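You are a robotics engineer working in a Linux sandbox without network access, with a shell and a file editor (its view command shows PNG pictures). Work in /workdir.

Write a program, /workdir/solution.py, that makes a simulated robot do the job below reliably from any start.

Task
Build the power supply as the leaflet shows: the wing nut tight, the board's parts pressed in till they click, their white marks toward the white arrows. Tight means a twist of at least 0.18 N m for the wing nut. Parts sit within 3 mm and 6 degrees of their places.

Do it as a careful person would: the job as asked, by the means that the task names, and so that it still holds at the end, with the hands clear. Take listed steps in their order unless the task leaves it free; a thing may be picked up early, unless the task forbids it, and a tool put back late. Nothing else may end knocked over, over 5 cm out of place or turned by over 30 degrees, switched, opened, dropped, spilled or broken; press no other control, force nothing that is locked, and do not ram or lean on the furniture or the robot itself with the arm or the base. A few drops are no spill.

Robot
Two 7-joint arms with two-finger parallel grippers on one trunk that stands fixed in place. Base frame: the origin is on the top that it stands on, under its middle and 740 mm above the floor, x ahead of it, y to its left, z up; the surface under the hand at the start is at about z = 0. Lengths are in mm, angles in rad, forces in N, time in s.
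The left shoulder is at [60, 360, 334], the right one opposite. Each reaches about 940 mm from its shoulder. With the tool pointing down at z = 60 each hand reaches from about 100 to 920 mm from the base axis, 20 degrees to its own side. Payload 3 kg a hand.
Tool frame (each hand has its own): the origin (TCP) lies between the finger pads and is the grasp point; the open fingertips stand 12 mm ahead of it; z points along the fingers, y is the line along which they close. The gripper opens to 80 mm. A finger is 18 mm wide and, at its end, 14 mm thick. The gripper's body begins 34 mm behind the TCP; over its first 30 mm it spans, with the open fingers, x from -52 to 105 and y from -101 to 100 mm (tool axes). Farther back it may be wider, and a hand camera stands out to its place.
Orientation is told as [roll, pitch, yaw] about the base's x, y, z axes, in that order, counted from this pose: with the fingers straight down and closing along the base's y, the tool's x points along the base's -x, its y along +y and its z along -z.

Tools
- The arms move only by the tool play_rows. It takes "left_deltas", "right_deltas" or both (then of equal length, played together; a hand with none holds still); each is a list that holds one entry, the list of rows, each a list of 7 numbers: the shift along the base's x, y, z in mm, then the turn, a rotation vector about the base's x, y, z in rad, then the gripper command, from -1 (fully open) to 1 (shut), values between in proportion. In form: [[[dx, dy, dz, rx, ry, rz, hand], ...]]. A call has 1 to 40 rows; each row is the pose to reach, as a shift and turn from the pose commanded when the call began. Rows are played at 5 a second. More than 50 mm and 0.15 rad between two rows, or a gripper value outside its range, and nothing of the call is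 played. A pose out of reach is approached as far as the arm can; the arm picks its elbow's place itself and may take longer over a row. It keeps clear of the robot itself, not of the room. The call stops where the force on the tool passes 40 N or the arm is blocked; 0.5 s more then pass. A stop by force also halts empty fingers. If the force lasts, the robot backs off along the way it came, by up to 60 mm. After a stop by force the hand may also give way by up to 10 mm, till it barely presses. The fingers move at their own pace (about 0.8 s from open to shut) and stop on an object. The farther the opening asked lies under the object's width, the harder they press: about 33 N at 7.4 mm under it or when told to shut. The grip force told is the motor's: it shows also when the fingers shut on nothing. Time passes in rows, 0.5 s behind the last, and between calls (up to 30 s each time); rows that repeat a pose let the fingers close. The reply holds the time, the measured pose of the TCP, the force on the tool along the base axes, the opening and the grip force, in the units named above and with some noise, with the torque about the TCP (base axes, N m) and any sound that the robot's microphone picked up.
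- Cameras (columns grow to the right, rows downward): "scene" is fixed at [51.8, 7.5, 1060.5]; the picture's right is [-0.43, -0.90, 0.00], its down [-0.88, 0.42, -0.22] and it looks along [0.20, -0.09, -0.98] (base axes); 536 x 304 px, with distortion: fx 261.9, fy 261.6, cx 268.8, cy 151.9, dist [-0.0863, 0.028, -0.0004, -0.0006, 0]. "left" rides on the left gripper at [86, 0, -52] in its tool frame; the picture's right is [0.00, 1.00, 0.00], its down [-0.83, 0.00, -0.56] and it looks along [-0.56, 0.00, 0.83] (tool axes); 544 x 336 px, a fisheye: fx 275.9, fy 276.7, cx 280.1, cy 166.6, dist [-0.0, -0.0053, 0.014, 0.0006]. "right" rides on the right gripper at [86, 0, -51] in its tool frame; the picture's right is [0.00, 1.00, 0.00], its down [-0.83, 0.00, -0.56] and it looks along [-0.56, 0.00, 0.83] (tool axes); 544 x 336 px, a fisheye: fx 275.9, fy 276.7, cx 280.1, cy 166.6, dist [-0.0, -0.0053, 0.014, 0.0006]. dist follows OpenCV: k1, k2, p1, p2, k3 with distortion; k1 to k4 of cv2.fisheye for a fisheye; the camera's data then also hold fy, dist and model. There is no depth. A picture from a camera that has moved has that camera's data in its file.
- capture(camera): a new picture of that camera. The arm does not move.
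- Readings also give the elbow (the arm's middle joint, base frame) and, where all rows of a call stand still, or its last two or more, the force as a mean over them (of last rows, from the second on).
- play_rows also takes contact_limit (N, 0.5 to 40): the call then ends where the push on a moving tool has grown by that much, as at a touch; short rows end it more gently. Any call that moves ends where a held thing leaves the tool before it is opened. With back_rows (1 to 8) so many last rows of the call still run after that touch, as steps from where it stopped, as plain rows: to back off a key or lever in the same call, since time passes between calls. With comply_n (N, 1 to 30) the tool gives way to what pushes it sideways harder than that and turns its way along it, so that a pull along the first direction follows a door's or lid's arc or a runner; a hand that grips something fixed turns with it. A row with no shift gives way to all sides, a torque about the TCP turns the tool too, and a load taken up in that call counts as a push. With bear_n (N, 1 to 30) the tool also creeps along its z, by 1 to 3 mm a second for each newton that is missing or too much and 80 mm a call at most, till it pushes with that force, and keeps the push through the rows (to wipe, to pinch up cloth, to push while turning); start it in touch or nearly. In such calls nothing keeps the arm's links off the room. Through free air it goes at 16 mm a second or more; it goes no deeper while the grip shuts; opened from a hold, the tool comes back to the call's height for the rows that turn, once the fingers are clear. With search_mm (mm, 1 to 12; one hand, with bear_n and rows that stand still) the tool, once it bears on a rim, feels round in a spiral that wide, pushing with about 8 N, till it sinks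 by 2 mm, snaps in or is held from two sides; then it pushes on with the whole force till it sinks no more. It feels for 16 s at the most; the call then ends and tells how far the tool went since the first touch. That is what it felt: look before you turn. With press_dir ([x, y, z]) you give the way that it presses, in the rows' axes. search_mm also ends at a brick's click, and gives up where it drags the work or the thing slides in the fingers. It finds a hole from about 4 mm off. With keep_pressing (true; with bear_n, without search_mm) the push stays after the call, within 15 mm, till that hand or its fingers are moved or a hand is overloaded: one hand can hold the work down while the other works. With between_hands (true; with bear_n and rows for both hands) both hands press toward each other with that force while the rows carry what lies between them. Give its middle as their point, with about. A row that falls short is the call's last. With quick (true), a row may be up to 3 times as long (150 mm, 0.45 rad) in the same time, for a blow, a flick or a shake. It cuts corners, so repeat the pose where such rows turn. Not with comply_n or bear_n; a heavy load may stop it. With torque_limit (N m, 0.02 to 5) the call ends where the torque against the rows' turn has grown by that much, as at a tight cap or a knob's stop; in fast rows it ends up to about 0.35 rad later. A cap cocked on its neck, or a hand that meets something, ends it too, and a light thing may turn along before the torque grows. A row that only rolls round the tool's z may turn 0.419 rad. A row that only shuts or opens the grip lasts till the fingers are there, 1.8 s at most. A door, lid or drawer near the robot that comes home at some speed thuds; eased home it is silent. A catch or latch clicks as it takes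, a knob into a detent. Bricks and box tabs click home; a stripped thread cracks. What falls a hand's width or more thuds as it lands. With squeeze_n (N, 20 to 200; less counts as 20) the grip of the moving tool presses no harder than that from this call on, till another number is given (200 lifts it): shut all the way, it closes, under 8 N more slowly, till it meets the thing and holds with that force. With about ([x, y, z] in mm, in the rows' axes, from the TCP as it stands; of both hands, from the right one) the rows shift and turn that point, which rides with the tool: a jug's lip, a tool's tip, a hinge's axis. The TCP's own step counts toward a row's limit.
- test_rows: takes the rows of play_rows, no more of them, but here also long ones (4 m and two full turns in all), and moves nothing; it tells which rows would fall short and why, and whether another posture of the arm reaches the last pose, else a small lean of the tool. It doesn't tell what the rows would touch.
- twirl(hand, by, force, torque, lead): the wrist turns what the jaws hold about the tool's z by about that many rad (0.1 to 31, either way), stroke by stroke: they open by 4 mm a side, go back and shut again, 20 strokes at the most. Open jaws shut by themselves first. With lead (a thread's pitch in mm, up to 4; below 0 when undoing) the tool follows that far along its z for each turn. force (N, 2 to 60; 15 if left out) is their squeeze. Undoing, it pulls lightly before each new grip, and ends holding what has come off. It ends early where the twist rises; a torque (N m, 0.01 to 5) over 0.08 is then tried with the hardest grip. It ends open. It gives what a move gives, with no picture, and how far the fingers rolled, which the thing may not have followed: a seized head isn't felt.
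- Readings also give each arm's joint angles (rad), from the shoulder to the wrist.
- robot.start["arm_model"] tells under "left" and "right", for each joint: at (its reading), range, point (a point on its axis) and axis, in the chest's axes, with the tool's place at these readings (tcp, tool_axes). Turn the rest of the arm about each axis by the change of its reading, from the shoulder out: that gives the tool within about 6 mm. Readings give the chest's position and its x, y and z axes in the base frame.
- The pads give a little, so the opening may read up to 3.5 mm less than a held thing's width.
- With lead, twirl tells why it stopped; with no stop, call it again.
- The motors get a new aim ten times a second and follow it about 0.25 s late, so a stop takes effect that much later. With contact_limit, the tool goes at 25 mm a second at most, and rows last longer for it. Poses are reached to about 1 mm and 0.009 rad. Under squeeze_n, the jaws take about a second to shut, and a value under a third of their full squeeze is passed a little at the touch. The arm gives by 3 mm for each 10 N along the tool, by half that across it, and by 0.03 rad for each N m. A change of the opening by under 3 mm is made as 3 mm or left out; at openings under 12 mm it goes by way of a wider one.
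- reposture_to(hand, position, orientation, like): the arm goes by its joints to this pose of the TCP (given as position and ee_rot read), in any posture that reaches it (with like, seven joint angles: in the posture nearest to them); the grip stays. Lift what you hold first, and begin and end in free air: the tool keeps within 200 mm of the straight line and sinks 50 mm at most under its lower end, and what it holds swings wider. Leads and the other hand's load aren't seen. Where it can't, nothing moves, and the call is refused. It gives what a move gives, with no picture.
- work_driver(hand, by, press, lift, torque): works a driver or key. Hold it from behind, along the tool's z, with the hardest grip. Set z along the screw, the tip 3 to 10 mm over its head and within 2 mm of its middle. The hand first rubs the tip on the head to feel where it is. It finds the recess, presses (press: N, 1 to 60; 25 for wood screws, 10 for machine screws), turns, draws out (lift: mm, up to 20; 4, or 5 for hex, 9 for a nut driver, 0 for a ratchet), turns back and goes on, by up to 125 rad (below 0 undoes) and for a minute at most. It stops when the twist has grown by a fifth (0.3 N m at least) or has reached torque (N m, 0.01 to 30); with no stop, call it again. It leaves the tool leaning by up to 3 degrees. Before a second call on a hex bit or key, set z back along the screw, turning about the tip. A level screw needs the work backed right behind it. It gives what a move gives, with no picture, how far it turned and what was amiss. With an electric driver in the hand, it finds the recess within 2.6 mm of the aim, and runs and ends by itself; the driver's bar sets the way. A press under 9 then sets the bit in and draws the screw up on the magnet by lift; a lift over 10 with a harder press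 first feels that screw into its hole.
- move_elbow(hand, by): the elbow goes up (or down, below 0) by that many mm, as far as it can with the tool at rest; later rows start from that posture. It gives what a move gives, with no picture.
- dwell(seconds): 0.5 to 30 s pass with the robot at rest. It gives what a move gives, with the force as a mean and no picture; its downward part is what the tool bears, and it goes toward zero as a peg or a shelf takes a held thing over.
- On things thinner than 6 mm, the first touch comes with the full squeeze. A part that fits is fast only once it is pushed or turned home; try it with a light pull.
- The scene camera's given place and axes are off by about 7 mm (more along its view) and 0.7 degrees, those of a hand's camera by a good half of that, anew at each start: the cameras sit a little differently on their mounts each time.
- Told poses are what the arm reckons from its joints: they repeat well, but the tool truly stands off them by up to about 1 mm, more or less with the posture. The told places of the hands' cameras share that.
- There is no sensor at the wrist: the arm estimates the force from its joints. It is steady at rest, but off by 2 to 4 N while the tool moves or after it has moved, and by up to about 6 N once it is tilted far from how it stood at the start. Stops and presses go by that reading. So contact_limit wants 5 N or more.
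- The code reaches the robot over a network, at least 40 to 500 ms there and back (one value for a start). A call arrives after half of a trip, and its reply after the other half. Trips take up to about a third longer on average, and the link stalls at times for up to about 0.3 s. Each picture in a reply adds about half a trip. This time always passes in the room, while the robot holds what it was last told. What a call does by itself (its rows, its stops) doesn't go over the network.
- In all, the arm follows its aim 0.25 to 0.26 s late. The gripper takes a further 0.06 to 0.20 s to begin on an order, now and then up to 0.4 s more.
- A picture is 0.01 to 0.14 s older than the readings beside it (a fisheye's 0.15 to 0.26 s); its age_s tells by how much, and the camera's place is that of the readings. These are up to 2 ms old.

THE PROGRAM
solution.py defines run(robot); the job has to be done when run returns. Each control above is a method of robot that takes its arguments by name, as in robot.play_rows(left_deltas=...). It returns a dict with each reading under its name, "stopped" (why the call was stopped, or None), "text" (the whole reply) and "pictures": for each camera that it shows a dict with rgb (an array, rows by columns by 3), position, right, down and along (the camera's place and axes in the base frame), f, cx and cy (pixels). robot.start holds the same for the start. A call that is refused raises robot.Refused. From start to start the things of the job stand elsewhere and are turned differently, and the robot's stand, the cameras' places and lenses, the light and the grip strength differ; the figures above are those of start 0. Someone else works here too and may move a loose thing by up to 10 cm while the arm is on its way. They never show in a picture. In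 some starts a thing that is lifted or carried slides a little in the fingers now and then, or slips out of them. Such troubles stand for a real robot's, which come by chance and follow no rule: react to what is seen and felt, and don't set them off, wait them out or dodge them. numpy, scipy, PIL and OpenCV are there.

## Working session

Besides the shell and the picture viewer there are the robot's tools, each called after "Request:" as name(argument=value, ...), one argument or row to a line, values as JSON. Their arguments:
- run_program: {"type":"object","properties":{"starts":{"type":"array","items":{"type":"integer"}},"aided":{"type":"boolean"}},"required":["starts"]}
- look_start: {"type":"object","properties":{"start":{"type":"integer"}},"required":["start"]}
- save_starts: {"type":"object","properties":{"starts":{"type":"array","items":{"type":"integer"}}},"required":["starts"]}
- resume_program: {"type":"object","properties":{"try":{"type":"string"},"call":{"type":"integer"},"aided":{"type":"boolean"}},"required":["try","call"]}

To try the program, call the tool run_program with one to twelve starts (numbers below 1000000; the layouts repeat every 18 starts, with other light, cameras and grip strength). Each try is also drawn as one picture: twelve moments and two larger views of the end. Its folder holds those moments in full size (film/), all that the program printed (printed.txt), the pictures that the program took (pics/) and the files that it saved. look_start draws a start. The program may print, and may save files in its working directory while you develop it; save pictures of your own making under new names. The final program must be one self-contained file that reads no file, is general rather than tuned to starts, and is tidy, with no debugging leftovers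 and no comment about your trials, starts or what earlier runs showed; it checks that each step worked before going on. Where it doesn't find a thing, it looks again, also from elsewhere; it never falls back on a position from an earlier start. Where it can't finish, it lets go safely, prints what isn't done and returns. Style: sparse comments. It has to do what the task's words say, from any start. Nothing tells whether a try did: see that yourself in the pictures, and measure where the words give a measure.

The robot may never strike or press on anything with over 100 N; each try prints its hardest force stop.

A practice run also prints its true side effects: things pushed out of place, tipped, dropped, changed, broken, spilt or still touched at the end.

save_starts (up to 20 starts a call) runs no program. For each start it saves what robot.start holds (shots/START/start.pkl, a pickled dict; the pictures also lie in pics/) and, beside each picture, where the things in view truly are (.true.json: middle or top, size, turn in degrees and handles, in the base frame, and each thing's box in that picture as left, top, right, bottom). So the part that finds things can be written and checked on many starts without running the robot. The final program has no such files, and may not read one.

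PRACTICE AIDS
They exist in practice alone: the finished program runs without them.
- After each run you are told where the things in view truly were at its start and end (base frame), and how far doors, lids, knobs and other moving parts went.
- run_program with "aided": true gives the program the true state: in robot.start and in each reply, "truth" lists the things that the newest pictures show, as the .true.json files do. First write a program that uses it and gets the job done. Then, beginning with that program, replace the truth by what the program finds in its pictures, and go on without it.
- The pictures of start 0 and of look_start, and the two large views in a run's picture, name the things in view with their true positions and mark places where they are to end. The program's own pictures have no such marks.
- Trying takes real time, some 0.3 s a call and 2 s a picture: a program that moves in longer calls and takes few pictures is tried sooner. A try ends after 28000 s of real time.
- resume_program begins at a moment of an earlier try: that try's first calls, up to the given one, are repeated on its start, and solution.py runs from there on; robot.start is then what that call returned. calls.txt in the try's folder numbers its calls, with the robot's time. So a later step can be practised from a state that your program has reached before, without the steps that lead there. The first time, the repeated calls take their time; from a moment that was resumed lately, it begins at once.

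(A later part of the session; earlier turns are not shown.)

```bash
cd /workdir && cat src/25_models.py src/27_parts.py src/30_view.py
```

```text
# ---------------------------------------------------------------- the hand, the board and its parts

SIDE = turn("z", 90) @ turn("x", 90)            # outlines in (y, z), drawn out along x
FRONT = turn("x", 90)                           # outlines in (x, z), drawn out along -y

FINGER = (Shape(5).box(0, 7, 18, 14, -6, 12).box(0, 21, 21, 12, -36, -24)
          .prism([(5, -6), (14, -5), (27, -24), (15, -24)], -10, 10, "other", SIDE))
PAD_SEEN = Shape(1e3).box(0, 7, 18, 14, -6, 10.5).box(0, 21, 21, 12, -36, -24).prism(
    [(5, -6), (14, -5), (27, -24), (15, -24)], -10, 10, "other", SIDE)
PALM_SEEN = Shape(1e3).box(0, 0, 44, 204, -100, -34)
PALM = (Shape(9).prism([(-17, -102), (17, -102), (22, -50), (22, 50), (17, 102), (-17, 102), (-22, 50), (-22, -50)], -48, -34, "other")
        .prism([(-19, -103), (19, -103), (31, -30), (31, 30), (19, 103), (-19, 103), (-31, 30), (-31, -30)], -104, -48, "other")
        .box(-38, 0, 28, 32, -79, -42).box(50, 0, 70, 24, -82, -58).rod(0, 0, 110, -200, -104)
        .box(0, 0, 25, 25, -12.5, 12.5, "other", shift(88, 0, -51) @ turn("y", -34)))


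def hand_shapes(opening, tool=np.eye(4), finger=FINGER):
    half = shift(y=opening / 2)
    return [(finger, tool @ half), (finger, tool @ turn("z", 180) @ half), (PALM, tool)]


# The board's frame lies on the bench under the chassis' middle; the white arrows are on the sockets' -x side.
PCB_TOP = 15.9
SOCKETS = {"stud": (0, 112), "C1": (36, 33.8), "C2": (36, -18.25), "card": (36, -70.3), "sink": (36, -124.3),
           "fuse": (-36.1, 33.8), "relay": (-36.1, -18.25), "knob": (-36.1, -70.3), "plug": (-36.1, -124.3)}


def board_shape():
    at = {name: shift(*spot) for name, spot in SOCKETS.items()}
    board = Shape(6).box(0, 0, 150, 320, 0, 7.35, "steel").box(0, -47.15, 135.7, 213.9, 14.3, PCB_TOP, "pcb")
    board.mark(rectangle(-57.3, 112.45, 20.5, 56.7), 7.35, "white").rod(0, 112, 5, 7, 58.8, "steel")
    for name, away in (("C1", 20.85), ("C2", 20.85), ("card", 11.8), ("relay", 20.85), ("knob", 18.85), ("plug", 13.85)):
        board.mark([(3.6 - away, 0), (-3.6 - away, 4.8), (-3.6 - away, -4.8)], PCB_TOP, "white", at[name])
    for name in ("C1", "C2"):
        board.rod(0, 0, 32.4, PCB_TOP, 26.3, "white", at[name]).mark(circle(0, 0, 12.5), 26.3, "other", at[name])
    board.box(0, 0, 10.7, 45.6, PCB_TOP, 27.7, "black", at["card"]).mark(rectangle(0, 0, 2, 36.4), 27.7, "hole", at["card"])
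    board.box(-0.6, 0, 3, 9.8, PCB_TOP, 35.7, "black", at["sink"]).box(1.55, 0, 1.3, 9.8, PCB_TOP, 35.7, "steel", at["sink"])
    board.box(0, 0, 31.8, 31.8, PCB_TOP, 27.7, "black", at["relay"])
    for slot in ((8.5, 0, 1.9, 6.9), (-8.1, 0, 6.9, 1.9), (0, 8.5, 6.9, 1.9), (0, -8.5, 6.9, 1.9)):
        board.mark(rectangle(*slot), 27.7, "hole", at["relay"])
    board.rod(0, 0, 19.4, PCB_TOP, 25.1, "steel", at["knob"]).rod(0, 0, 5.4, 25.1, 38.8, "steel", at["knob"])
    board.box(0, 0, 14.9, 27.9, PCB_TOP, 26.8, "green", at["plug"]).mark(rectangle(0, 0, 8.2, 20.8), 26.8, "other", at["plug"])
    for end in (-1, 1):
        board.box(0, end * 16.4, 16.5, 12, PCB_TOP, 24.45, "black", at["fuse"])
        for wall in ((7, end * 16.4, 2.5, 12), (-7, end * 16.4, 2.5, 12), (0, end * 21.1, 16.5, 2.5)):
            board.box(*wall, 24.45, 31.9, "brass", at["fuse"])
    for x, start in ((5.8, -118), (1.75, -62), (-2.3, -8), (61.8, -145)):
        board.mark(rectangle(x, (start + 55) / 2, 2.4, 55 - start), PCB_TOP, "trace")
    return board.mark(rectangle(22, -146.6, 80, 2.4), PCB_TOP, "trace")


BOARD = board_shape()
BOARD_BULK = Shape(8).box(0, 0, 150, 320, 0, 7.5).box(0, -47.15, 135.7, 213.9, 7.5, PCB_TOP).box(0, 112, 6, 6, 7, 59)
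for socket, size in (("C1", (30, 30, 0, 26.3)), ("C2", (30, 30, 0, 26.3)), ("card", (11, 46, 0, 27.7)),
                     ("sink", (5, 10, 0, 35.7)), ("relay", (32, 32, 0, 27.7)), ("knob", (19, 19, 0, 25.1)),
                     ("knob", (6, 6, 0, 38.8)), ("plug", (15, 28, 0, 26.8))):
    BOARD_BULK.box(*SOCKETS[socket], *size)
for end in (-16.5, 16.5):
    BOARD_BULK.box(0, end, 16.5, 12, 0, 32, "other", shift(*SOCKETS["fuse"]))

HOLDER = (Shape(8).box(0, 0, 52, 230, 0, 7.4, "steel").box(0, 28, 35.6, 46.5, 7.4, 21.7, "black")
          .box(0, 90, 35.7, 35.7, 7.4, 21.7, "black").mark(rectangle(0, 90, 24.4, 24.4), 21.7, "other")
          .box(0, -32, 35.6, 33.8, 7.4, 21.7, "black").mark(rectangle(0, -32, 10, 22), 21.7, "other")
          .box(0, -73.7, 21.4, 6.3, 7.4, 15.4, "black").box(0, -102.8, 21.4, 6.3, 7.4, 15.4, "black"))
HOLDER_BULK = Shape(8).box(0, 0, 52, 230, 0, 7.5).box(0, 29.5, 36, 157, 0, 22).box(0, -88, 22, 36, 0, 22)
CARD_SLOT = shift(-1.8, 28, 35.3)

# The leaflet's frame lies on the bench under the middle of its front edge.
LEAFLET_BULK = Shape(15).prism([(-2, 0), (198, 0), (143, 268), (133, 268)], -212, 212, "other", FRONT)
LEAFLET_SHADE = Shape(1e3).prism([(-6, 0), (260, 0), (143, 280), (120, 280)], -232, 232, "other", FRONT)
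LEAFLET = Shape(15).prism([(0, 0), (12, 0), (12 + 51, 100), (51, 100)], -210, 210, "paper", FRONT)
LEAFLET_SITE = (Shape(1e3).prism([(0, 0), (12, 0), (12 + 51, 100), (51, 100)], -210, 210, "paper", FRONT)
                .mark(rectangle(-20, 0, 40, 500), 0, "mat").mark(rectangle(30, 235, 60, 50), 0, "mat")
                .mark(rectangle(30, -235, 60, 50), 0, "mat"))


# Each part's frame lies in its middle, with z up as it is fitted and its white mark toward -x.

def with_bore(shape, diameter, low, high, paint="hole"):
    return shape.mark(circle(0, 0, diameter / 2, 12), low, paint).mark(circle(0, 0, diameter / 2, 12), high, paint)


def seat_shape():
    return with_bore(Shape().rod(0, 0, 57.9, -8, -4.4, "black").rod(0, 0, 20.6, -4.4, 7.8, "black"), 6.5, -8, 7.8)


def toroid_shape():
    shape = Shape().rod(0, 0, 58.8, -6.2, 6.2, "yellow")
    for half in (np.eye(4), turn("x", 180)):
        shape.rod(0, 0, 58.4, 6.2, 10.8, "copper", half, 0.97).rod(0, 0, 56.6, 10.8, 13.8, "copper", half, 0.875)
        shape.mark(circle(0, 0, 12.3), 13.8, "other", half)
    return shape


def disc_shape():
    return with_bore(Shape().rod(0, 0, 50.1, -1.5, 7.5, "grey").rod(0, 0, 19.7, -7.5, -1.5, "grey"), 6.4, -7.5, 7.5)


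def nut_shape():
    shape = with_bore(Shape(3).rod(0, 0, 12.8, -8.4, 0.6, "brass"), 5.9, -8.4, 0.6, "other")
    wing = np.array([(5.8, -7.7), (11.6, -5.9), (17.1, 1.4), (16.1, 8.4), (11.1, 7.2), (5.8, 0)])
    return shape.prism(wing, -1.1, 1.1, "brass", SIDE).prism(wing * (-1, 1), -1.1, 1.1, "brass", SIDE)


def capacitor_shape():
    shape = Shape().rod(0, 0, 23.9, -23.2, 18.4, "blue").box(-11.4, 0, 1.2, 8, -22.2, 17, "white")
    shape.mark(circle(0, 0, 10.4), 18.4, "black").mark(rectangle(-9.2, 0, 4.9, 8.6), 18.7, "white")
    return shape.box(0, 5, 4, 1.2, 18.4, 23.4, "steel").box(0, -5, 4, 1.2, 18.4, 23.4, "steel")


def card_shape():
    shape = Shape().box(0, 0, 1.7, 43.8, -13.4, 21, "red").box(0, 0, 1.7, 35.7, -20.6, -13.4, "brass")
    shape.mark(rectangle(0, 16.5, 14, 8), -0.95, "white", SIDE)
    return shape.box(-3, -12.6, 4.4, 8.5, -8.5, 0.5, "blue").box(-2.1, 7.5, 2.6, 18.7, -6.5, 0.5, "black")


def sink_shape():
    shape = Shape().box(0, 0, 9.1, 29.8, -15, 15, "black")
    for y in np.linspace(-14.2, 14.2, 7):
        shape.box(0, y, 20.8, 1.6, -15, 15, "black")
    return shape.mark(rectangle(0, 0, 5.1, 10.8), -15, "hole").mark(rectangle(0, 0, 5.1, 10.8), 15, "hole")


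def fuse_shape():
    shape = Shape().rod(0, 0, 9.7, -9.6, 9.6, "white", FRONT)
    return shape.rod(0, 0, 10.2, 9.6, 19.1, "steel", FRONT).rod(0, 0, 10.2, -19.1, -9.6, "steel", FRONT)


def relay_shape():
    shape = Shape().box(0, 0, 27.5, 27.5, -7.8, 17.9, "orange")
    shape.mark(rectangle(0, 13.5, 14.2, 8), -13.9, "white", SIDE).mark(rectangle(-10.6, 0, 6.3, 14.2), 18, "white")
    for blade in ((8.6, 0, 1, 6.1), (-8.1, 0, 6.1, 1), (0, 8.6, 6.1, 1), (0, -8.6, 6.1, 1)):
        shape.box(*blade, -17.9, -7.8, "brass")
    return shape


def knob_shape():
    shape = Shape().rod(0, 0, 23.5, -9.6, 9.3, "black").mark(circle(0, 0, 3.4, 12), -9.6, "hole")
    return shape.box(-6.6, 0, 11.2, 3.1, 9.3, 9.8, "white").box(-11.9, 0, 1, 3.1, -8.5, 9.3, "white")


def plug_shape():
    shape = Shape().box(0, 0, 14.6, 23.5, -3.3, 12.9, "green").box(-5.9, 0, 3.3, 10, 10.9, 13.2, "white")
    shape.prism([(3.9, -10.3), (3.9, 10.3), (-1.3, 10.3), (-3.9, 7.7), (-3.9, -7.7), (-1.3, -10.3)], -12.9, -3.3, "green")
    for y in (-7.6, 0, 7.6):
        shape.mark(rectangle(y, 4.3, 4.2, 5.8), 7.4, "black", SIDE).mark(circle(1.3, y, 2.5, 12), 13, "steel")
    return shape


@dataclass(eq=False)
class Pinch:
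    """Opposite faces to close on. `yaws` turn the closing line about the z of `frame`; a cylinder has none."""
    yaws: tuple
    width: float
    breadth: float
    low: float
    high: float
    frame: np.ndarray = field(default_factory=pose)


def by_ends(length, breadth, height, middle=0.0):
    return Pinch(ACROSS_Y, length, breadth, -height, height, shift(z=middle) @ ON_EDGE)


@dataclass(eq=False)
class Kind:
    shape: Shape
    bulk: Shape
    rests: list             # ways to lie on the bench, the usual one first
    pinches: list
    seated: float           # height of its middle when it is home
    travel: float           # from its first touch to home
    spins: tuple = (0,)     # turns about z that change only its marks
    alike: tuple = (np.eye(4),)
    round: bool = False


ALL_ROUND, FINE, SQUARE = (), tuple(range(0, 360, 10)), (0, 90, 180, 270)
ACROSS_X, ACROSS_Y = (90, 270), (0, 180)
UPRIGHT, INVERTED, ON_BACK, ON_FACE, ON_EDGE = np.eye(4), turn("x", 180), turn("y", -90), turn("y", 90), turn("x", 90)
HALF_TURNS = (np.eye(4), turn("z", 180))
KINDS = {
    "seat": Kind(seat_shape(), Shape().rod(0, 0, 57.5, -8, -4.4).rod(0, 0, 20.4, -4.4, 7.8), [UPRIGHT, INVERTED @ turn("y", 28)],
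                 [Pinch(ALL_ROUND, 20.4, 0, -4, 7.8), Pinch(ALL_ROUND, 57.5, 0, -8, -4.4)], 15.5, 51.5, round=True),
    "toroid": Kind(toroid_shape(), Shape().rod(0, 0, 58, -14, 14), [UPRIGHT, ON_FACE],
                   [Pinch(ALL_ROUND, 58, 0, -7, 7)], 25, 48, alike=(UPRIGHT, INVERTED), round=True),
    "disc": Kind(disc_shape(), Shape().rod(0, 0, 50, -1.5, 7.5).rod(0, 0, 19.7, -7.5, -1.5), [UPRIGHT, INVERTED],
                 [Pinch(ALL_ROUND, 50, 0, -1.5, 7.5)], 40.5, 26, round=True),
    "nut": Kind(nut_shape(), nut_shape(), [ON_FACE, UPRIGHT, INVERTED],
                [Pinch(ACROSS_X, 12.8, 0, -8.4, 0.6), Pinch(ACROSS_Y, 34.2, 0, 0.5, 7), by_ends(13, 4, 5, -1.9)],
                56.4, 11, alike=HALF_TURNS, round=True),
    "capacitor": Kind(capacitor_shape(), Shape().rod(0, 0, 24, -23.2, 18.4).box(0, 0, 4, 11, 18.4, 23.5), [ON_FACE, UPRIGHT],
                      [Pinch(ALL_ROUND, 24, 0, -23, 18), by_ends(46.6, 3, 5)], 39.2, 10.4, spins=FINE),
    "card": Kind(card_shape(), Shape().box(0, 0, 1.7, 44, -21, 21).box(-3, 0, 4.5, 34, -9, 7), [UPRIGHT, ON_FACE, ON_BACK],
                 [Pinch(ACROSS_X, 1.7, 20, 8, 21), Pinch(ACROSS_Y, 44, 0.8, -13, 21)], 41.1, 7.2, spins=(0, 180)),
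    "sink": Kind(sink_shape(), Shape().box(0, 0, 21, 30, -15, 15), [ON_FACE, UPRIGHT, ON_EDGE],
                 [Pinch(ACROSS_X, 21, 15, -15, 15), Pinch(ACROSS_Y, 30, 10, -15, 15), by_ends(30, 10, 14)], 31, 19.7,
                 alike=HALF_TURNS + (INVERTED, turn("y", 180))),
    "fuse": Kind(fuse_shape(), Shape().rod(0, 0, 10, -19, 19, "other", FRONT), [UPRIGHT],
                 [Pinch(ACROSS_X, 10, 9.5, 0, 0), Pinch(ACROSS_Y, 38.2, 3, -3, 3)], 29.6, 6, alike=HALF_TURNS),
    "relay": Kind(relay_shape(), Shape().box(0, 0, 27.5, 27.5, -8, 18).box(0, 0, 22, 18, -18, -8), [ON_FACE, UPRIGHT, INVERTED],
                  [Pinch(SQUARE, 27.5, 13, -7.8, 17.9), by_ends(35.8, 8, 8)], 35.5, 10.1, spins=SQUARE),
    "knob": Kind(knob_shape(), Shape().rod(0, 0, 23.5, -9.6, 9.8), [UPRIGHT, ON_FACE, INVERTED],
                 [Pinch(ALL_ROUND, 23.5, 0, -9.6, 9.3), by_ends(19.2, 8, 8)], 35.5, 13, spins=FINE),
    "plug": Kind(plug_shape(), Shape().box(0, 0, 14.6, 23.5, -3.3, 13.2).box(0, 0, 7.8, 20.6, -13, -3.3),
                 [ON_FACE, ON_EDGE, INVERTED],
                 [Pinch(ACROSS_X, 14.6, 11, -3.3, 12.9), Pinch(ACROSS_Y, 23.5, 7, -3.3, 12.9),
                  Pinch(ACROSS_Y, 20.6, 2.5, -12.9, -3.3), by_ends(26, 3.5, 10)], 30.1, 9.6, spins=(0, 180)),
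}
STEPS = [("seat", "stud"), ("toroid", "stud"), ("disc", "stud"), ("nut", "stud"), ("capacitor", "C1"), ("capacitor", "C2"),
         ("card", "card"), ("sink", "sink"), ("fuse", "fuse"), ("relay", "relay"), ("knob", "knob"), ("plug", "plug")]

# ---------------------------------------------------------------- pictures and fitting

class View:
    """A hand camera's picture. `tool` is the hand's pose, `mount` the camera's pose on the hand."""

    def __init__(self, picture, hand, tool, mount, opening, balance=1.0):
        self.rgb = (picture["rgb"] * balance).astype(np.float32)
        self.glaring = picture["rgb"] > 248
        self.focal = np.array([picture["f"], picture["fy"]])
        self.centre = np.array([picture["cx"], picture["cy"]])
        self.bend = np.r_[np.asarray(picture["dist"])[::-1], 1.0]
        self.hand, self.tool, self.mount, self.opening = hand, tool, mount, opening
        self.hiding = []

    @property
    def camera(self):
        return self.tool @ self.mount

    def free_pixels(self, obstacles):
        """True inside the picture's rim, where none of the obstacles shows."""
        height, width = self.rgb.shape[:2]
        pixels = grid(np.arange(1, width, 2.0), np.arange(1, height, 2.0))
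        free = self.inside(pixels) & np.isinf(cast(obstacles, self.rays(pixels))[0])
        free = cv2.erode(free.reshape(height // 2, -1).astype(np.uint8), np.ones((3, 3)))
        return cv2.resize(free, (width, height), interpolation=cv2.INTER_NEAREST)

    @cached_property
    def odds(self):
        """The paints' odds, blank at the picture's rim and where the own hand shows."""
        return paint_odds(self) * self.free_pixels(self.obstacles()[:3])

    def project(self, points):
        across = np.hypot(points[..., 0], points[..., 1]) + 1e-9
        angle = np.minimum(np.arctan2(across, points[..., 2]), 1.5)
        scale = angle * np.polyval(self.bend, angle ** 2) / across
        return points[..., :2] * scale[..., None] * self.focal + self.centre

    def rays(self, pixels):
        flat = (pixels - self.centre) / self.focal
        bent = angle = np.linalg.norm(flat, axis=-1) + 1e-9
        for _ in range(6):
            angle = bent / np.polyval(self.bend, angle ** 2)
        return np.concatenate([flat * (np.sin(angle) / bent)[..., None], np.cos(angle)[..., None]], -1)

    def pixels(self, points):
        return self.project(carry(inverse(self.camera), points))

    def inside(self, pixels, border=3):
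        size = np.array(self.rgb.shape[1::-1])
        within = np.all((pixels > border) & (pixels < size - 1 - border), -1)
        return within & (np.linalg.norm(pixels - self.centre, axis=-1) < 1.05 * self.focal[0])

    def obstacles(self):
        """The own hand and other known things in the way, in the camera's frame."""
        own = hand_shapes(self.opening, inverse(self.mount), PAD_SEEN)[:2] + [(PALM_SEEN, inverse(self.mount))]
        return own + [(shape, inverse(self.camera) @ place) for shape, place in self.hiding]


def sample(image, pixels):
    flat = pixels.reshape(len(pixels), -1, 2).astype(np.float32)
    values = cv2.remap(image, flat[..., 0], flat[..., 1], cv2.INTER_CUBIC, borderMode=cv2.BORDER_REPLICATE)
    return values.reshape(pixels.shape[:-1] + image.shape[2:])


class Edges:
    """The edge pieces of a shape that a view should show, with the contrast found across each."""

    STEP = 0.5

    def __init__(self, view, shape, place, reach, background):
        ends = carry(place, shape.ends)
        middle = ends.mean(1)
        facing = np.einsum("nfk,nk->nf", shape.faces @ place[:3, :3].T, unit(middle)) < 0
        pixels = view.project(ends)
        along = pixels[:, 1] - pixels[:, 0]
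        length = np.linalg.norm(along, axis=1)
        shown = np.where(shape.smooth, facing[:, 0] != facing[:, 1], facing.any(1))
        index = np.flatnonzero(shown & (length > 1) & view.inside(view.project(middle), reach + 2))
        spot, across = view.project(middle[index]), unit(along[index]) @ [[0, 1], [-1, 0]]
        probes = view.rays(spot + np.array([0, -0.9, 0.9])[:, None, None] * across).reshape(-1, 3)
        found = cast([(shape, place)] + view.obstacles(), probes, background)
        depth, paint, normal, owner = (a.reshape((3, len(index)) + a.shape[1:]) for a in found)
        distance = np.linalg.norm(middle[index], axis=1)
        hidden = (depth[0] < distance - 0.7) | ((owner > 0) & (depth < distance)).any(0)
        same = paint[1] == paint[2]
        crease = np.sum(normal[1] * normal[2], 1) < 0.85
        keep = ~hidden & (~same | crease) & (owner[1:] == 0).any(0)
        self.view, self.index = view, index[keep]
        self.points = shape.ends[self.index].mean(1)
        self.spot, self.across, self.outline = spot[keep], across[keep], ~same[keep]
        self.weight = np.minimum(length[self.index] / 6, 1) * np.where(self.outline, 1, 0.5)
        self.offsets = np.arange(-reach, reach + 0.1, self.STEP)
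        self.contrast = np.zeros((0, len(self.offsets)))
        if len(self.index):
            self.measure(along[self.index], paint[1, keep], paint[2, keep])

    def measure(self, along, before, after):
        steps = np.r_[self.offsets[0] - np.array([2, 1]) * self.STEP, self.offsets,
                      self.offsets[-1] + np.array([1, 2]) * self.STEP]
        grid = (self.spot[:, None, None] + self.across[:, None, None] * steps[:, None, None]
                + along[:, None, None] * np.linspace(-0.4, 0.4, 5)[:, None])
        profile = sample(self.view.rgb, grid).mean(2)
        slope = (profile[:, 4:] - profile[:, :-4] + profile[:, 3:-1] - profile[:, 1:-3]) / (6 * self.STEP)
        expected = COLOURS[after] - COLOURS[before]
        signed = (np.linalg.norm(expected, axis=1) > 85) & ~SHADE_UNKNOWN[before] & ~SHADE_UNKNOWN[after]
        size = np.linalg.norm(slope, axis=2)
        matching = np.maximum(np.einsum("nsk,nk->ns", slope, unit(expected)), 0.25 * size)
        self.contrast = np.where(signed[:, None], matching, size)
        self.clear = self.contrast / (self.contrast + 2.5 + 0.05 * profile[:, 2:-2].mean(2))

    def expected(self, place):
        return np.sum((self.view.project(carry(place, self.points)) - self.spot) * self.across, 1)

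    def nearest(self, expected, width):
        """Offset and trust of the best peak of contrast near each expected offset."""
        left, middle, right = self.contrast[:, :-2], self.contrast[:, 1:-1], self.contrast[:, 2:]
        peaks = self.offsets[1:-1] + self.STEP * np.clip(
            0.5 * (right - left) / np.maximum(2 * middle - left - right, 1e-6), -1, 1)
        merit = self.clear[:, 1:-1] ** 2 * ((middle >= left) & (middle > right))
        merit = merit * np.exp(-0.5 * ((peaks - expected[:, None]) / width) ** 2)
        rows, best = np.arange(len(peaks)), merit.argmax(1)
        return peaks[rows, best], merit[rows, best]


def fit_edges(views, shape, locate, spread, reaches=(6, 3, 2), background="mat"):
    """Finds the numbers for which locate(numbers, view), the shape's pose in each camera, suits the pictures.

    The numbers start at zero and are expected within `spread`. Also gives the share of edges that were found.
    """
    spread = np.asarray(spread, float)
    numbers, share = np.zeros(len(spread)), 0.0
    for reach in reaches:
        sets = [Edges(view, shape, locate(numbers, view), reach + 1, background) for view in views]
        sets = [edges for edges in sets if len(edges.index)]
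        if not sets:
            return numbers, 0.0

        def offsets(values):
            return [edges.expected(locate(values, edges.view)) for edges in sets]

        origin, base = numbers.copy(), np.concatenate(offsets(numbers))
        slopes = np.array([np.concatenate(offsets(numbers + step * 1e-3)) - base
                           for step in np.diag(spread)]).T * 1e3
        cuts = np.cumsum([len(edges.index) for edges in sets])[:-1]
        weight = np.concatenate([edges.weight for edges in sets])
        for width in np.geomspace(0.7 * reach, max(0.25 * reach, 0.6), 6):
            now = base + slopes @ ((numbers - origin) / spread)
            found, trust = np.hstack([edges.nearest(at, width) for edges, at in zip(sets, np.split(now, cuts))])
            weighted = slopes.T * (trust * weight / (0.7 * width) ** 2)
            numbers = numbers + spread * np.linalg.solve(weighted @ slopes + np.eye(len(spread)),
                                                         weighted @ (found - now) - numbers / spread)
        outline = weight * np.concatenate([edges.outline for edges in sets])
        share = np.sum(np.minimum(trust / 0.3, 1) * outline) / (np.sum(outline) + 3)
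    return numbers, share
```

```bash
cd /workdir && cat src/32_search.py src/34_calib.py src/36_locate.py src/38_survey.py
```

```text
def log_colour(rgb):
    """Brightness and two hue coordinates."""
    red, green, blue = np.moveaxis(np.log(rgb + 6.0), -1, 0)
    return (red + green + blue) / 3, red - green, blue - green


def odds_table():
    """For each paint and colour, the log of how much better that paint explains it than the surroundings do."""
    rgb = (np.indices((LEVELS,) * 3).reshape(3, -1).T * 16 / (LEVELS - 1)) ** 2
    shade, warm, cool = log_colour(rgb)
    noise = 2 * np.sum(1 / (rgb + 6.0) ** 2, -1)
    chances = np.zeros((len(PAINTS), len(rgb)))
    for row, (name, (colour, hue_spread, shade_spread)) in zip(chances, PAINTS.items()):
        gloss = 0 if name in ("mat", "hole", "other") else 1
        for sheen, share in ((0, 0.55), (22, 0.22), (55, 0.12), (110, 0.06), (200, 0.05)):
            lit = np.multiply(colour, 1 + sheen / 28) if name in METALS else np.add(colour, gloss * sheen)
            usual = log_colour(np.minimum(lit, 255))
            share *= 0.2 if sheen > 100 and name not in METALS else 1
            variance = (hue_spread / (1 + gloss * sheen / 150)) ** 2 + noise
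            misfit = ((warm - usual[1]) ** 2 + (cool - usual[2]) ** 2) / variance + ((shade - usual[0]) / shade_spread) ** 2
            row += share * np.exp(-0.5 * misfit) / (variance * shade_spread)
    stray = 0.1 * chances[PAINT["other"]] + 0.02
    odds = np.log((chances + stray) / (0.7 * chances[PAINT["mat"]] + 0.3 * chances.mean(0) + stray))
    odds[PAINT["other"]] = 0
    return np.clip(odds, -3, 3).astype(np.float32).reshape(-1, LEVELS, LEVELS, LEVELS)


LEVELS = 65
ODDS = odds_table()


def paint_odds(view):
    rgb = cv2.GaussianBlur(np.where(view.glaring, 255, np.minimum(view.rgb, 255)), (0, 0), 0.6)
    red, green, blue = np.moveaxis(np.rint(np.sqrt(rgb) * (LEVELS - 1) / 16).astype(int), -1, 0)
    return ODDS[:, red, green, blue]


def colour_scores(view, shape, places, shifts=np.zeros((1, 3)), samples=900):
    """How well the picture's colours suit the shape at each place, for each shift of it; in mm^2 of evidence."""
    odds, to_camera = view.odds, inverse(view.camera)
    scores = np.zeros((len(places), len(shifts)))
    for row, place in zip(scores, places):
        seen = to_camera @ place
        outline = view.project(carry(seen, shape.corners))
        low, high = outline.min(0), outline.max(0)
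        step = max(np.sqrt(np.prod(high - low) / samples), 0.8)
        pixels = grid(*(np.arange(first + step / 2, last, step) for first, last in zip(low, high)))
        rays = view.rays(pixels)
        depth, paint, _ = shape.cast(seen, rays)
        shown = depth < cast(view.obstacles(), rays)[0]
        moves = view.pixels(place[:3, 3] + shifts) - view.project(seen[:3, 3])
        columns, rows = np.moveaxis(np.rint(pixels[shown] + moves[:, None]).astype(int), -1, 0)
        found = odds[paint[shown], np.clip(rows, 0, odds.shape[1] - 1), np.clip(columns, 0, odds.shape[2] - 1)]
        row[:] = found @ (depth[shown] * step / view.focal[0]) ** 2
    return scores


def untwist(frame):
    return np.r_[frame[:3, 3], Rotation.from_matrix(frame[:3, :3]).as_rotvec()]


def sight_board(view, place, reaches=(12, 8, 5, 3, 2), spread=(5, 5, 5, 0.02, 0.02, 0.02)):
    """The board's pose in the camera's frame, and the share of its edges that were found."""
    seen = inverse(view.camera) @ place
    ahead = shift(z=abs(seen[:3, 2] @ seen[:3, 3] / seen[2, 2]))
    numbers, share = fit_edges([view], BOARD, lambda n, _: ahead @ twist(n) @ inverse(ahead) @ seen, spread, reaches)
    return ahead @ twist(numbers) @ inverse(ahead) @ seen, share


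def solve_mount(sightings, board):
    """The camera's pose on the hand and the board's place, from (tool pose, board in the camera) pairs."""
    middle = shift(0, -45, PCB_TOP)

    def unpack(numbers):
        return TOLD_MOUNT @ twist(numbers[:6]), board @ twist(np.r_[numbers[6:9], 0, 0, numbers[9]])

    def misfit(numbers):
        mount, place = unpack(numbers)
        errors = [untwist(inverse(place @ middle) @ tool @ mount @ seen @ middle) / np.repeat([0.5, 0.0025], 3)
                  for tool, seen in sightings]
        return np.r_[np.ravel(errors), numbers / [4, 4, 5, 0.01, 0.01, 0.01, 30, 30, 0.6, 0.2]]

    return unpack(least_squares(misfit, np.zeros(10), x_scale="jac").x)


def set_down(shape, spot, spin):
    """The pose of a shape that rests on the bench at that spot, turned by `spin`."""
    return shift(spot[0], spot[1], -carry(spin, shape.corners)[:, 2].min()) @ spin


def refine(views, shape, place, spread, reaches=(5, 3, 2), background="mat", axes=np.eye(4)):
    """Fits the shape's edges, moving it along and turning it about the given axes."""
    pivot = pose(place[:3, 3], axes[:3, :3])
    within = inverse(pivot) @ place
    numbers, share = fit_edges(views, shape, lambda n, view: inverse(view.camera) @ pivot @ twist(n) @ within,
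                               spread, reaches, background)
    return pivot @ twist(numbers) @ within, share


def best_places(views, shape, places, shifts, count, samples=500):
    """The most likely poses by colour, no two of them alike: (score, pose)."""
    scores = sum(colour_scores(view, shape, places, shifts, samples) for view in views) / len(views)
    found = []
    for k in np.argsort(-scores.max(1)):
        place = shift(*shifts[scores[k].argmax()]) @ places[k]
        if all(gap(place, other)[1] > 25 for _, other in found):
            found.append((scores[k].max(), place))
        if len(found) == count:
            break
    return found


def best_spin(views, shape, place, spins):
    """The pose turned about its own axis so that the marks fit, and by how much it beats the unlike ones."""
    places = [place @ turn("z", spin) for spin in spins]
    scores = sum(colour_scores(view, shape, places, samples=2500)[:, 0] for view in views) / len(views)
    best = scores.argmax()
    unlike = np.abs((np.array(spins) - spins[best] + 180) % 360 - 180) > 35
    return places[best], scores[best], scores[best] - scores[unlike].max(initial=0)


def evidence(views, kind, place):
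    """The colour score of a part for each mm^2 of its outline: about 2 where it is, below 0 on the bare mat."""
    scores = [colour_scores(view, kind.shape, [place], samples=1500)[0, 0] for view in views]
    return np.mean(scores) / np.prod(np.sort(np.ptp(kind.shape.corners, axis=0)) ** (0.5, 0.5, 1))


ANY_TURN = [pose(axes=axes) for axes in Rotation.random(700, random_state=0).as_matrix()]


def settle(views, kind, place, flat):
    """Fits a part on the bench, flat on it or leaning anyhow."""
    axis = place[:3, 1 if kind is KINDS["fuse"] else 2]
    rolls = abs(axis[2]) < 0.5 and not kind.pinches[0].yaws
    spread = (2, 2, 0.5, 0.15 if rolls else 0.005, 0.005, 0.15) if flat else (2, 2, 2, 0.2, 0.2, 0.2)
    for reaches in ((7, 5, 3), (4, 3, 2)):
        place = best_spin(views, kind.shape, place, kind.spins)[0]
        place = set_down(kind.shape, place[:2, 3], pose(axes=place[:3, :3])) if flat else place
        place, share = refine(views, kind.shape, place, spread, reaches, axes=turn("z", heading(axis)))
    return place, share


def locate(views, kind, spot, reach, heights=(0,)):
    """The pose of a part that lies or leans near the spot, and the share of its edges found."""
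    steps = np.linspace(-reach, reach, 11)
    shifts, found = grid(steps, steps, heights), []
    for poses, count, flat, merit in ((resting_poses(kind, spot, kind.rests[:1]), 2, True, 1.0),
                                      (resting_poses(kind, spot, kind.rests[1:]), 2, True, 0.88),
                                      ([set_down(kind.shape, spot, spin) for spin in ANY_TURN], 5, False, 0.85)):
        for _, place in best_places(views, kind.shape, poses, shifts, count, 250) if poses else []:
            place, share = settle(views, kind, place, flat)
            found.append((merit * share * max(evidence(views, kind, place) + 1, 0.01) ** 0.5, share, place))
        if max(found, key=lambda fit: fit[0])[1] > 0.8:
            break
    debug("locate", [(round(m, 2), round(s, 2), round(lean(p))) for m, s, p in found])
    _, share, place = max(found, key=lambda fit: fit[0])
    return place, share


def relocate_held(view, kind, place):
    """The pose of a part that may have slid or swung between the pads, and the share of its edges found."""
    sight = unit(place[:3, 3] - view.camera[:3, 3])
    closing = view.tool[:3, 1]
    shifts = np.outer(np.arange(-16, 16.1, 1.0), unit(np.cross(sight, closing)))
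    places = [shift(*place[:3, 3] + sight * depth) @ twist(np.r_[0, 0, 0, closing * swing]) @ pose(axes=place[:3, :3])
              for depth in np.arange(-16, 16.1, 4) for swing in np.radians(np.arange(-72, 73, 8))]
    scores = colour_scores(view, kind.shape, places, shifts, 700)
    scores /= np.array([np.sum((each[:3, 3] - view.camera[:3, 3]) ** 2) for each in places])[:, None]
    fits = []
    for k in np.argsort(-scores.max(1))[:6]:
        start = shift(*shifts[scores[k].argmax()]) @ places[k]
        fits.append(refine([view], kind.shape, start, (3, 0.3, 3, 0.01, 0.12, 0.02), (6, 4, 3, 2), "other", view.tool))
    return max(fits, key=lambda fit: fit[1])

# ---------------------------------------------------------------- finding things on the bench

CELL = 3.0
BENCH_X, BENCH_Y = np.arange(0, 720, CELL), np.arange(-690, 690, CELL)


def white_balance(views):
    """The gains that give the mat, which fills most of the bench, its usual colour."""
    points, colours = grid(np.arange(120, 520, 8.0), np.arange(-520, 520, 8.0), [0]), []
    for view in views:
        pixels = view.pixels(points)
        near = np.linalg.norm(points[:, :2] - view.camera[:2, 3], axis=1) < 330
        colours.append(sample(view.rgb, pixels[near & view.inside(pixels)]))
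    colours = np.vstack(colours)
    blueness = colours[:, 2] / (colours[:, 0] + colours[:, 1] + 12)
    return COLOURS[PAINT["mat"]] / np.median(colours[blueness > np.quantile(blueness, 0.4)], 0)


def bench_map(views, layer, height):
    """The mean of what the views show at that height over the bench, the nearer ones counting more."""
    points = grid(BENCH_X, BENCH_Y, [height])
    total, weights = np.zeros((2, len(points)))
    for view in views:
        sight = points - view.camera[:3, 3]
        pixels = view.pixels(points).astype(np.float32).reshape(len(BENCH_Y), -1, 2)
        value, free = (cv2.remap(image.astype(np.float32), pixels, None, cv2.INTER_LINEAR).ravel()
                       for image in (layer(view), view.free_pixels(view.obstacles())))
        weight = (free > 0.99) * (400 / np.linalg.norm(sight, axis=1)) ** 4
        total, weights = total + weight * value, weights + weight
    return (total / (weights + 0.02)).reshape(len(BENCH_Y), -1)


def patches(marked, least):
    """The bench points of each connected patch of at least that area, the largest first."""
    labels, count = ndimage.label(marked, np.ones((3, 3)))
    found = [np.argwhere(labels == k + 1) for k in range(count)]
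    found = [np.c_[BENCH_X[cells[:, 1]], BENCH_Y[cells[:, 0]]] for cells in found if len(cells) * CELL ** 2 >= least]
    return sorted(found, key=len, reverse=True)


def off_mat(view):
    """The pixels that differ from the mat around them."""
    strange = np.dstack(log_colour(cv2.GaussianBlur(view.rgb, (0, 0), 0.7))) - log_colour(COLOURS[PAINT["mat"]])
    strange = (strange / (0.8, 0.15, 0.15)).astype(np.float32)
    matlike = np.exp(-0.5 * np.sum(strange ** 2, 2, keepdims=True))
    around = cv2.GaussianBlur(np.dstack([matlike * strange, matlike]), (0, 0), 18)
    return np.sum((strange - around[..., :3] / (around[..., 3:] + 0.12)) ** 2, 2) > 1


def filled_map(views, height):
    """Where something stands on the mat."""
    bare = patches(bench_map(views, lambda view: ~off_mat(view), height) > 0.7, 0)[0]
    inside = np.zeros((len(BENCH_Y), len(BENCH_X)), np.uint8)
    cv2.fillConvexPoly(inside, cv2.convexHull(np.rint((bare - (BENCH_X[0], BENCH_Y[0])) / CELL).astype(np.int32)), 1)
    return bench_map(views, off_mat, height) * cv2.erode(inside, np.ones((5, 5)))


def match(layers, yaws):
    """The pose at which weighted rectangles (x, y, dx, dy, weight) collect the most from their maps."""
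    offsets = grid(*[np.arange(-85, 86) * CELL] * 2)
    found = []
    for yaw in yaws:
        local, total = offsets @ turn("z", yaw)[:2, :2], 0
        for image, rectangles in layers:
            kernel = sum(weight * np.all(np.abs(local - (x, y)) < (dx / 2, dy / 2), 1) for x, y, dx, dy, weight in rectangles)
            total = total + cv2.filter2D(image, -1, kernel.reshape(171, 171) * 1.0, borderType=cv2.BORDER_CONSTANT)
        row, column = np.unravel_index(total.argmax(), total.shape)
        found.append((total.max() * CELL ** 2, BENCH_X[column], BENCH_Y[row], yaw))
    score, x, y, yaw = max(found)
    return score, shift(x, y) @ turn("z", yaw)


def find_board(views):
    filled = filled_map(views, 7)
    green = bench_map(views, lambda view: view.odds[PAINT["pcb"]] > 0.5, PCB_TOP)
    score, place = match([(filled, [(0, 0, 150, 320, 2), (0, 0, 190, 360, -1)]),
                          (green, [(0, -47, 136, 214, 2), (0, 0, 150, 320, -1)])], range(-180, 180, 4))
    debug("board", score)
    return refine(best_views(views, place[:3, 3], 3), BOARD, place, (6, 6, 3, 0.005, 0.005, 0.04), (8, 5, 3))[0] \
        if score > 35000 else None


def find_leaflet(views):
    score, place = match([(bench_map(views, off_mat, 0), [(60, 0, 120, 420, 1), (-10, 0, 20, 420, -4),
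                                                         (15, 225, 30, 30, -3), (15, -225, 30, 30, -3)])], range(-30, 31))
    debug("leaflet", score)
    return place if score > 15000 else None


def find_holder(views):
    filled = filled_map(views, 7)
    score, place = match([(filled, [(0, 0, 52, 230, 2), (0, 0, 90, 268, -1)])], range(-90, 90, 2))
    debug("holder", score)
    if score < 4000:
        return None
    views = best_views(views, place[:3, 3], 3)
    place = best_spin(views, HOLDER, place, (0, 180))[0]
    return refine(views, HOLDER, place, (4, 4, 0.5, 0.002, 0.002, 0.03))[0]


def resting_poses(kind, spot, rests):
    """The poses in which a part can lie at a spot."""
    poses = []
    for rest in rests:
        level = abs(rest[2, 2]) > 0.99
        yaws = [0] if level and (kind.round or len(kind.spins) > 4) else range(0, 360, 15)
        spins = kind.spins if len(kind.spins) == 2 and not level else [0]
        poses += [set_down(kind.shape, spot, turn("z", yaw) @ rest @ turn("z", spin)) for yaw in yaws for spin in spins]
    return poses


def overlap(kind, place, spot):
    """The share that a patch and the part's footprint have in common."""
    def covered(points):
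        return np.min([kind.bulk.distance(place, np.c_[points, np.full(len(points), z)]) for z in (3, 8)], 0) < 2.5

    common = covered(spot).sum()
    return common / (len(spot) + covered(place[:2, 3] + CELL * grid(*[np.arange(-14, 15)] * 2)).sum() - common)


def find_parts(views, kinds, every_rest):
    """A pose or None for each of the kinds, from the patches on the mat that nothing known explains."""
    spots = [spot for spot in patches(filled_map(views, 6) > 0.6, 90) if len(spot) * CELL ** 2 < 9000][:24]
    scores, places = np.zeros((len(kinds), len(spots))), {}
    for column, spot in enumerate(spots):
        near = best_views(views, np.r_[spot.mean(0), 8], 2)
        reach = max(7, np.ptp(spot, axis=0).max() / 4)
        shifts = grid(*[np.linspace(-reach, reach, 9)] * 2, [0])
        for row, kind in enumerate(kinds):
            if (id(kind), column) not in places:
                poses = resting_poses(kind, spot.mean(0), kind.rests if every_rest else kind.rests[:1])
                score, place = best_places(near, kind.shape, poses, shifts, 1, 200)[0]
                score *= overlap(kind, place, spot) ** 2
                if score > 30:
                    score *= refine(near, kind.shape, place, (2, 2, 1, 0.03, 0.03, 0.15), (3, 2, 1))[1]
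                places[id(kind), column] = score, place
            scores[row, column] = max(places[id(kind), column][0], 0)
    found = [None] * len(kinds)
    for row, column in zip(*linear_sum_assignment(np.sqrt(scores), maximize=True)):
        debug(row, spots[column].mean(0), scores[row, column], np.sort(scores[row])[-2:], np.sort(scores[:, column])[-2:])
        if scores[row, column] > 30:
            found[row] = places[id(kinds[row]), column][1]
    return found


def best_views(views, spot, count):
    """The views that show the spot unhidden and largest."""
    def merit(view):
        around = spot + 14 * grid([-1, 0, 1], [-1, 0, 1], [0])
        seen = carry(inverse(view.camera), around)
        distance = np.linalg.norm(seen, axis=1)
        free = view.inside(view.project(seen)) & (cast(view.obstacles(), unit(seen))[0] > distance)
        return free.mean() ** 2 / distance.mean()
    merits = [merit(view) for view in views]
    return [views[k] for k in np.argsort(merits)[::-1][:count] if merits[k] >= 0.35 * max(merits)]
```

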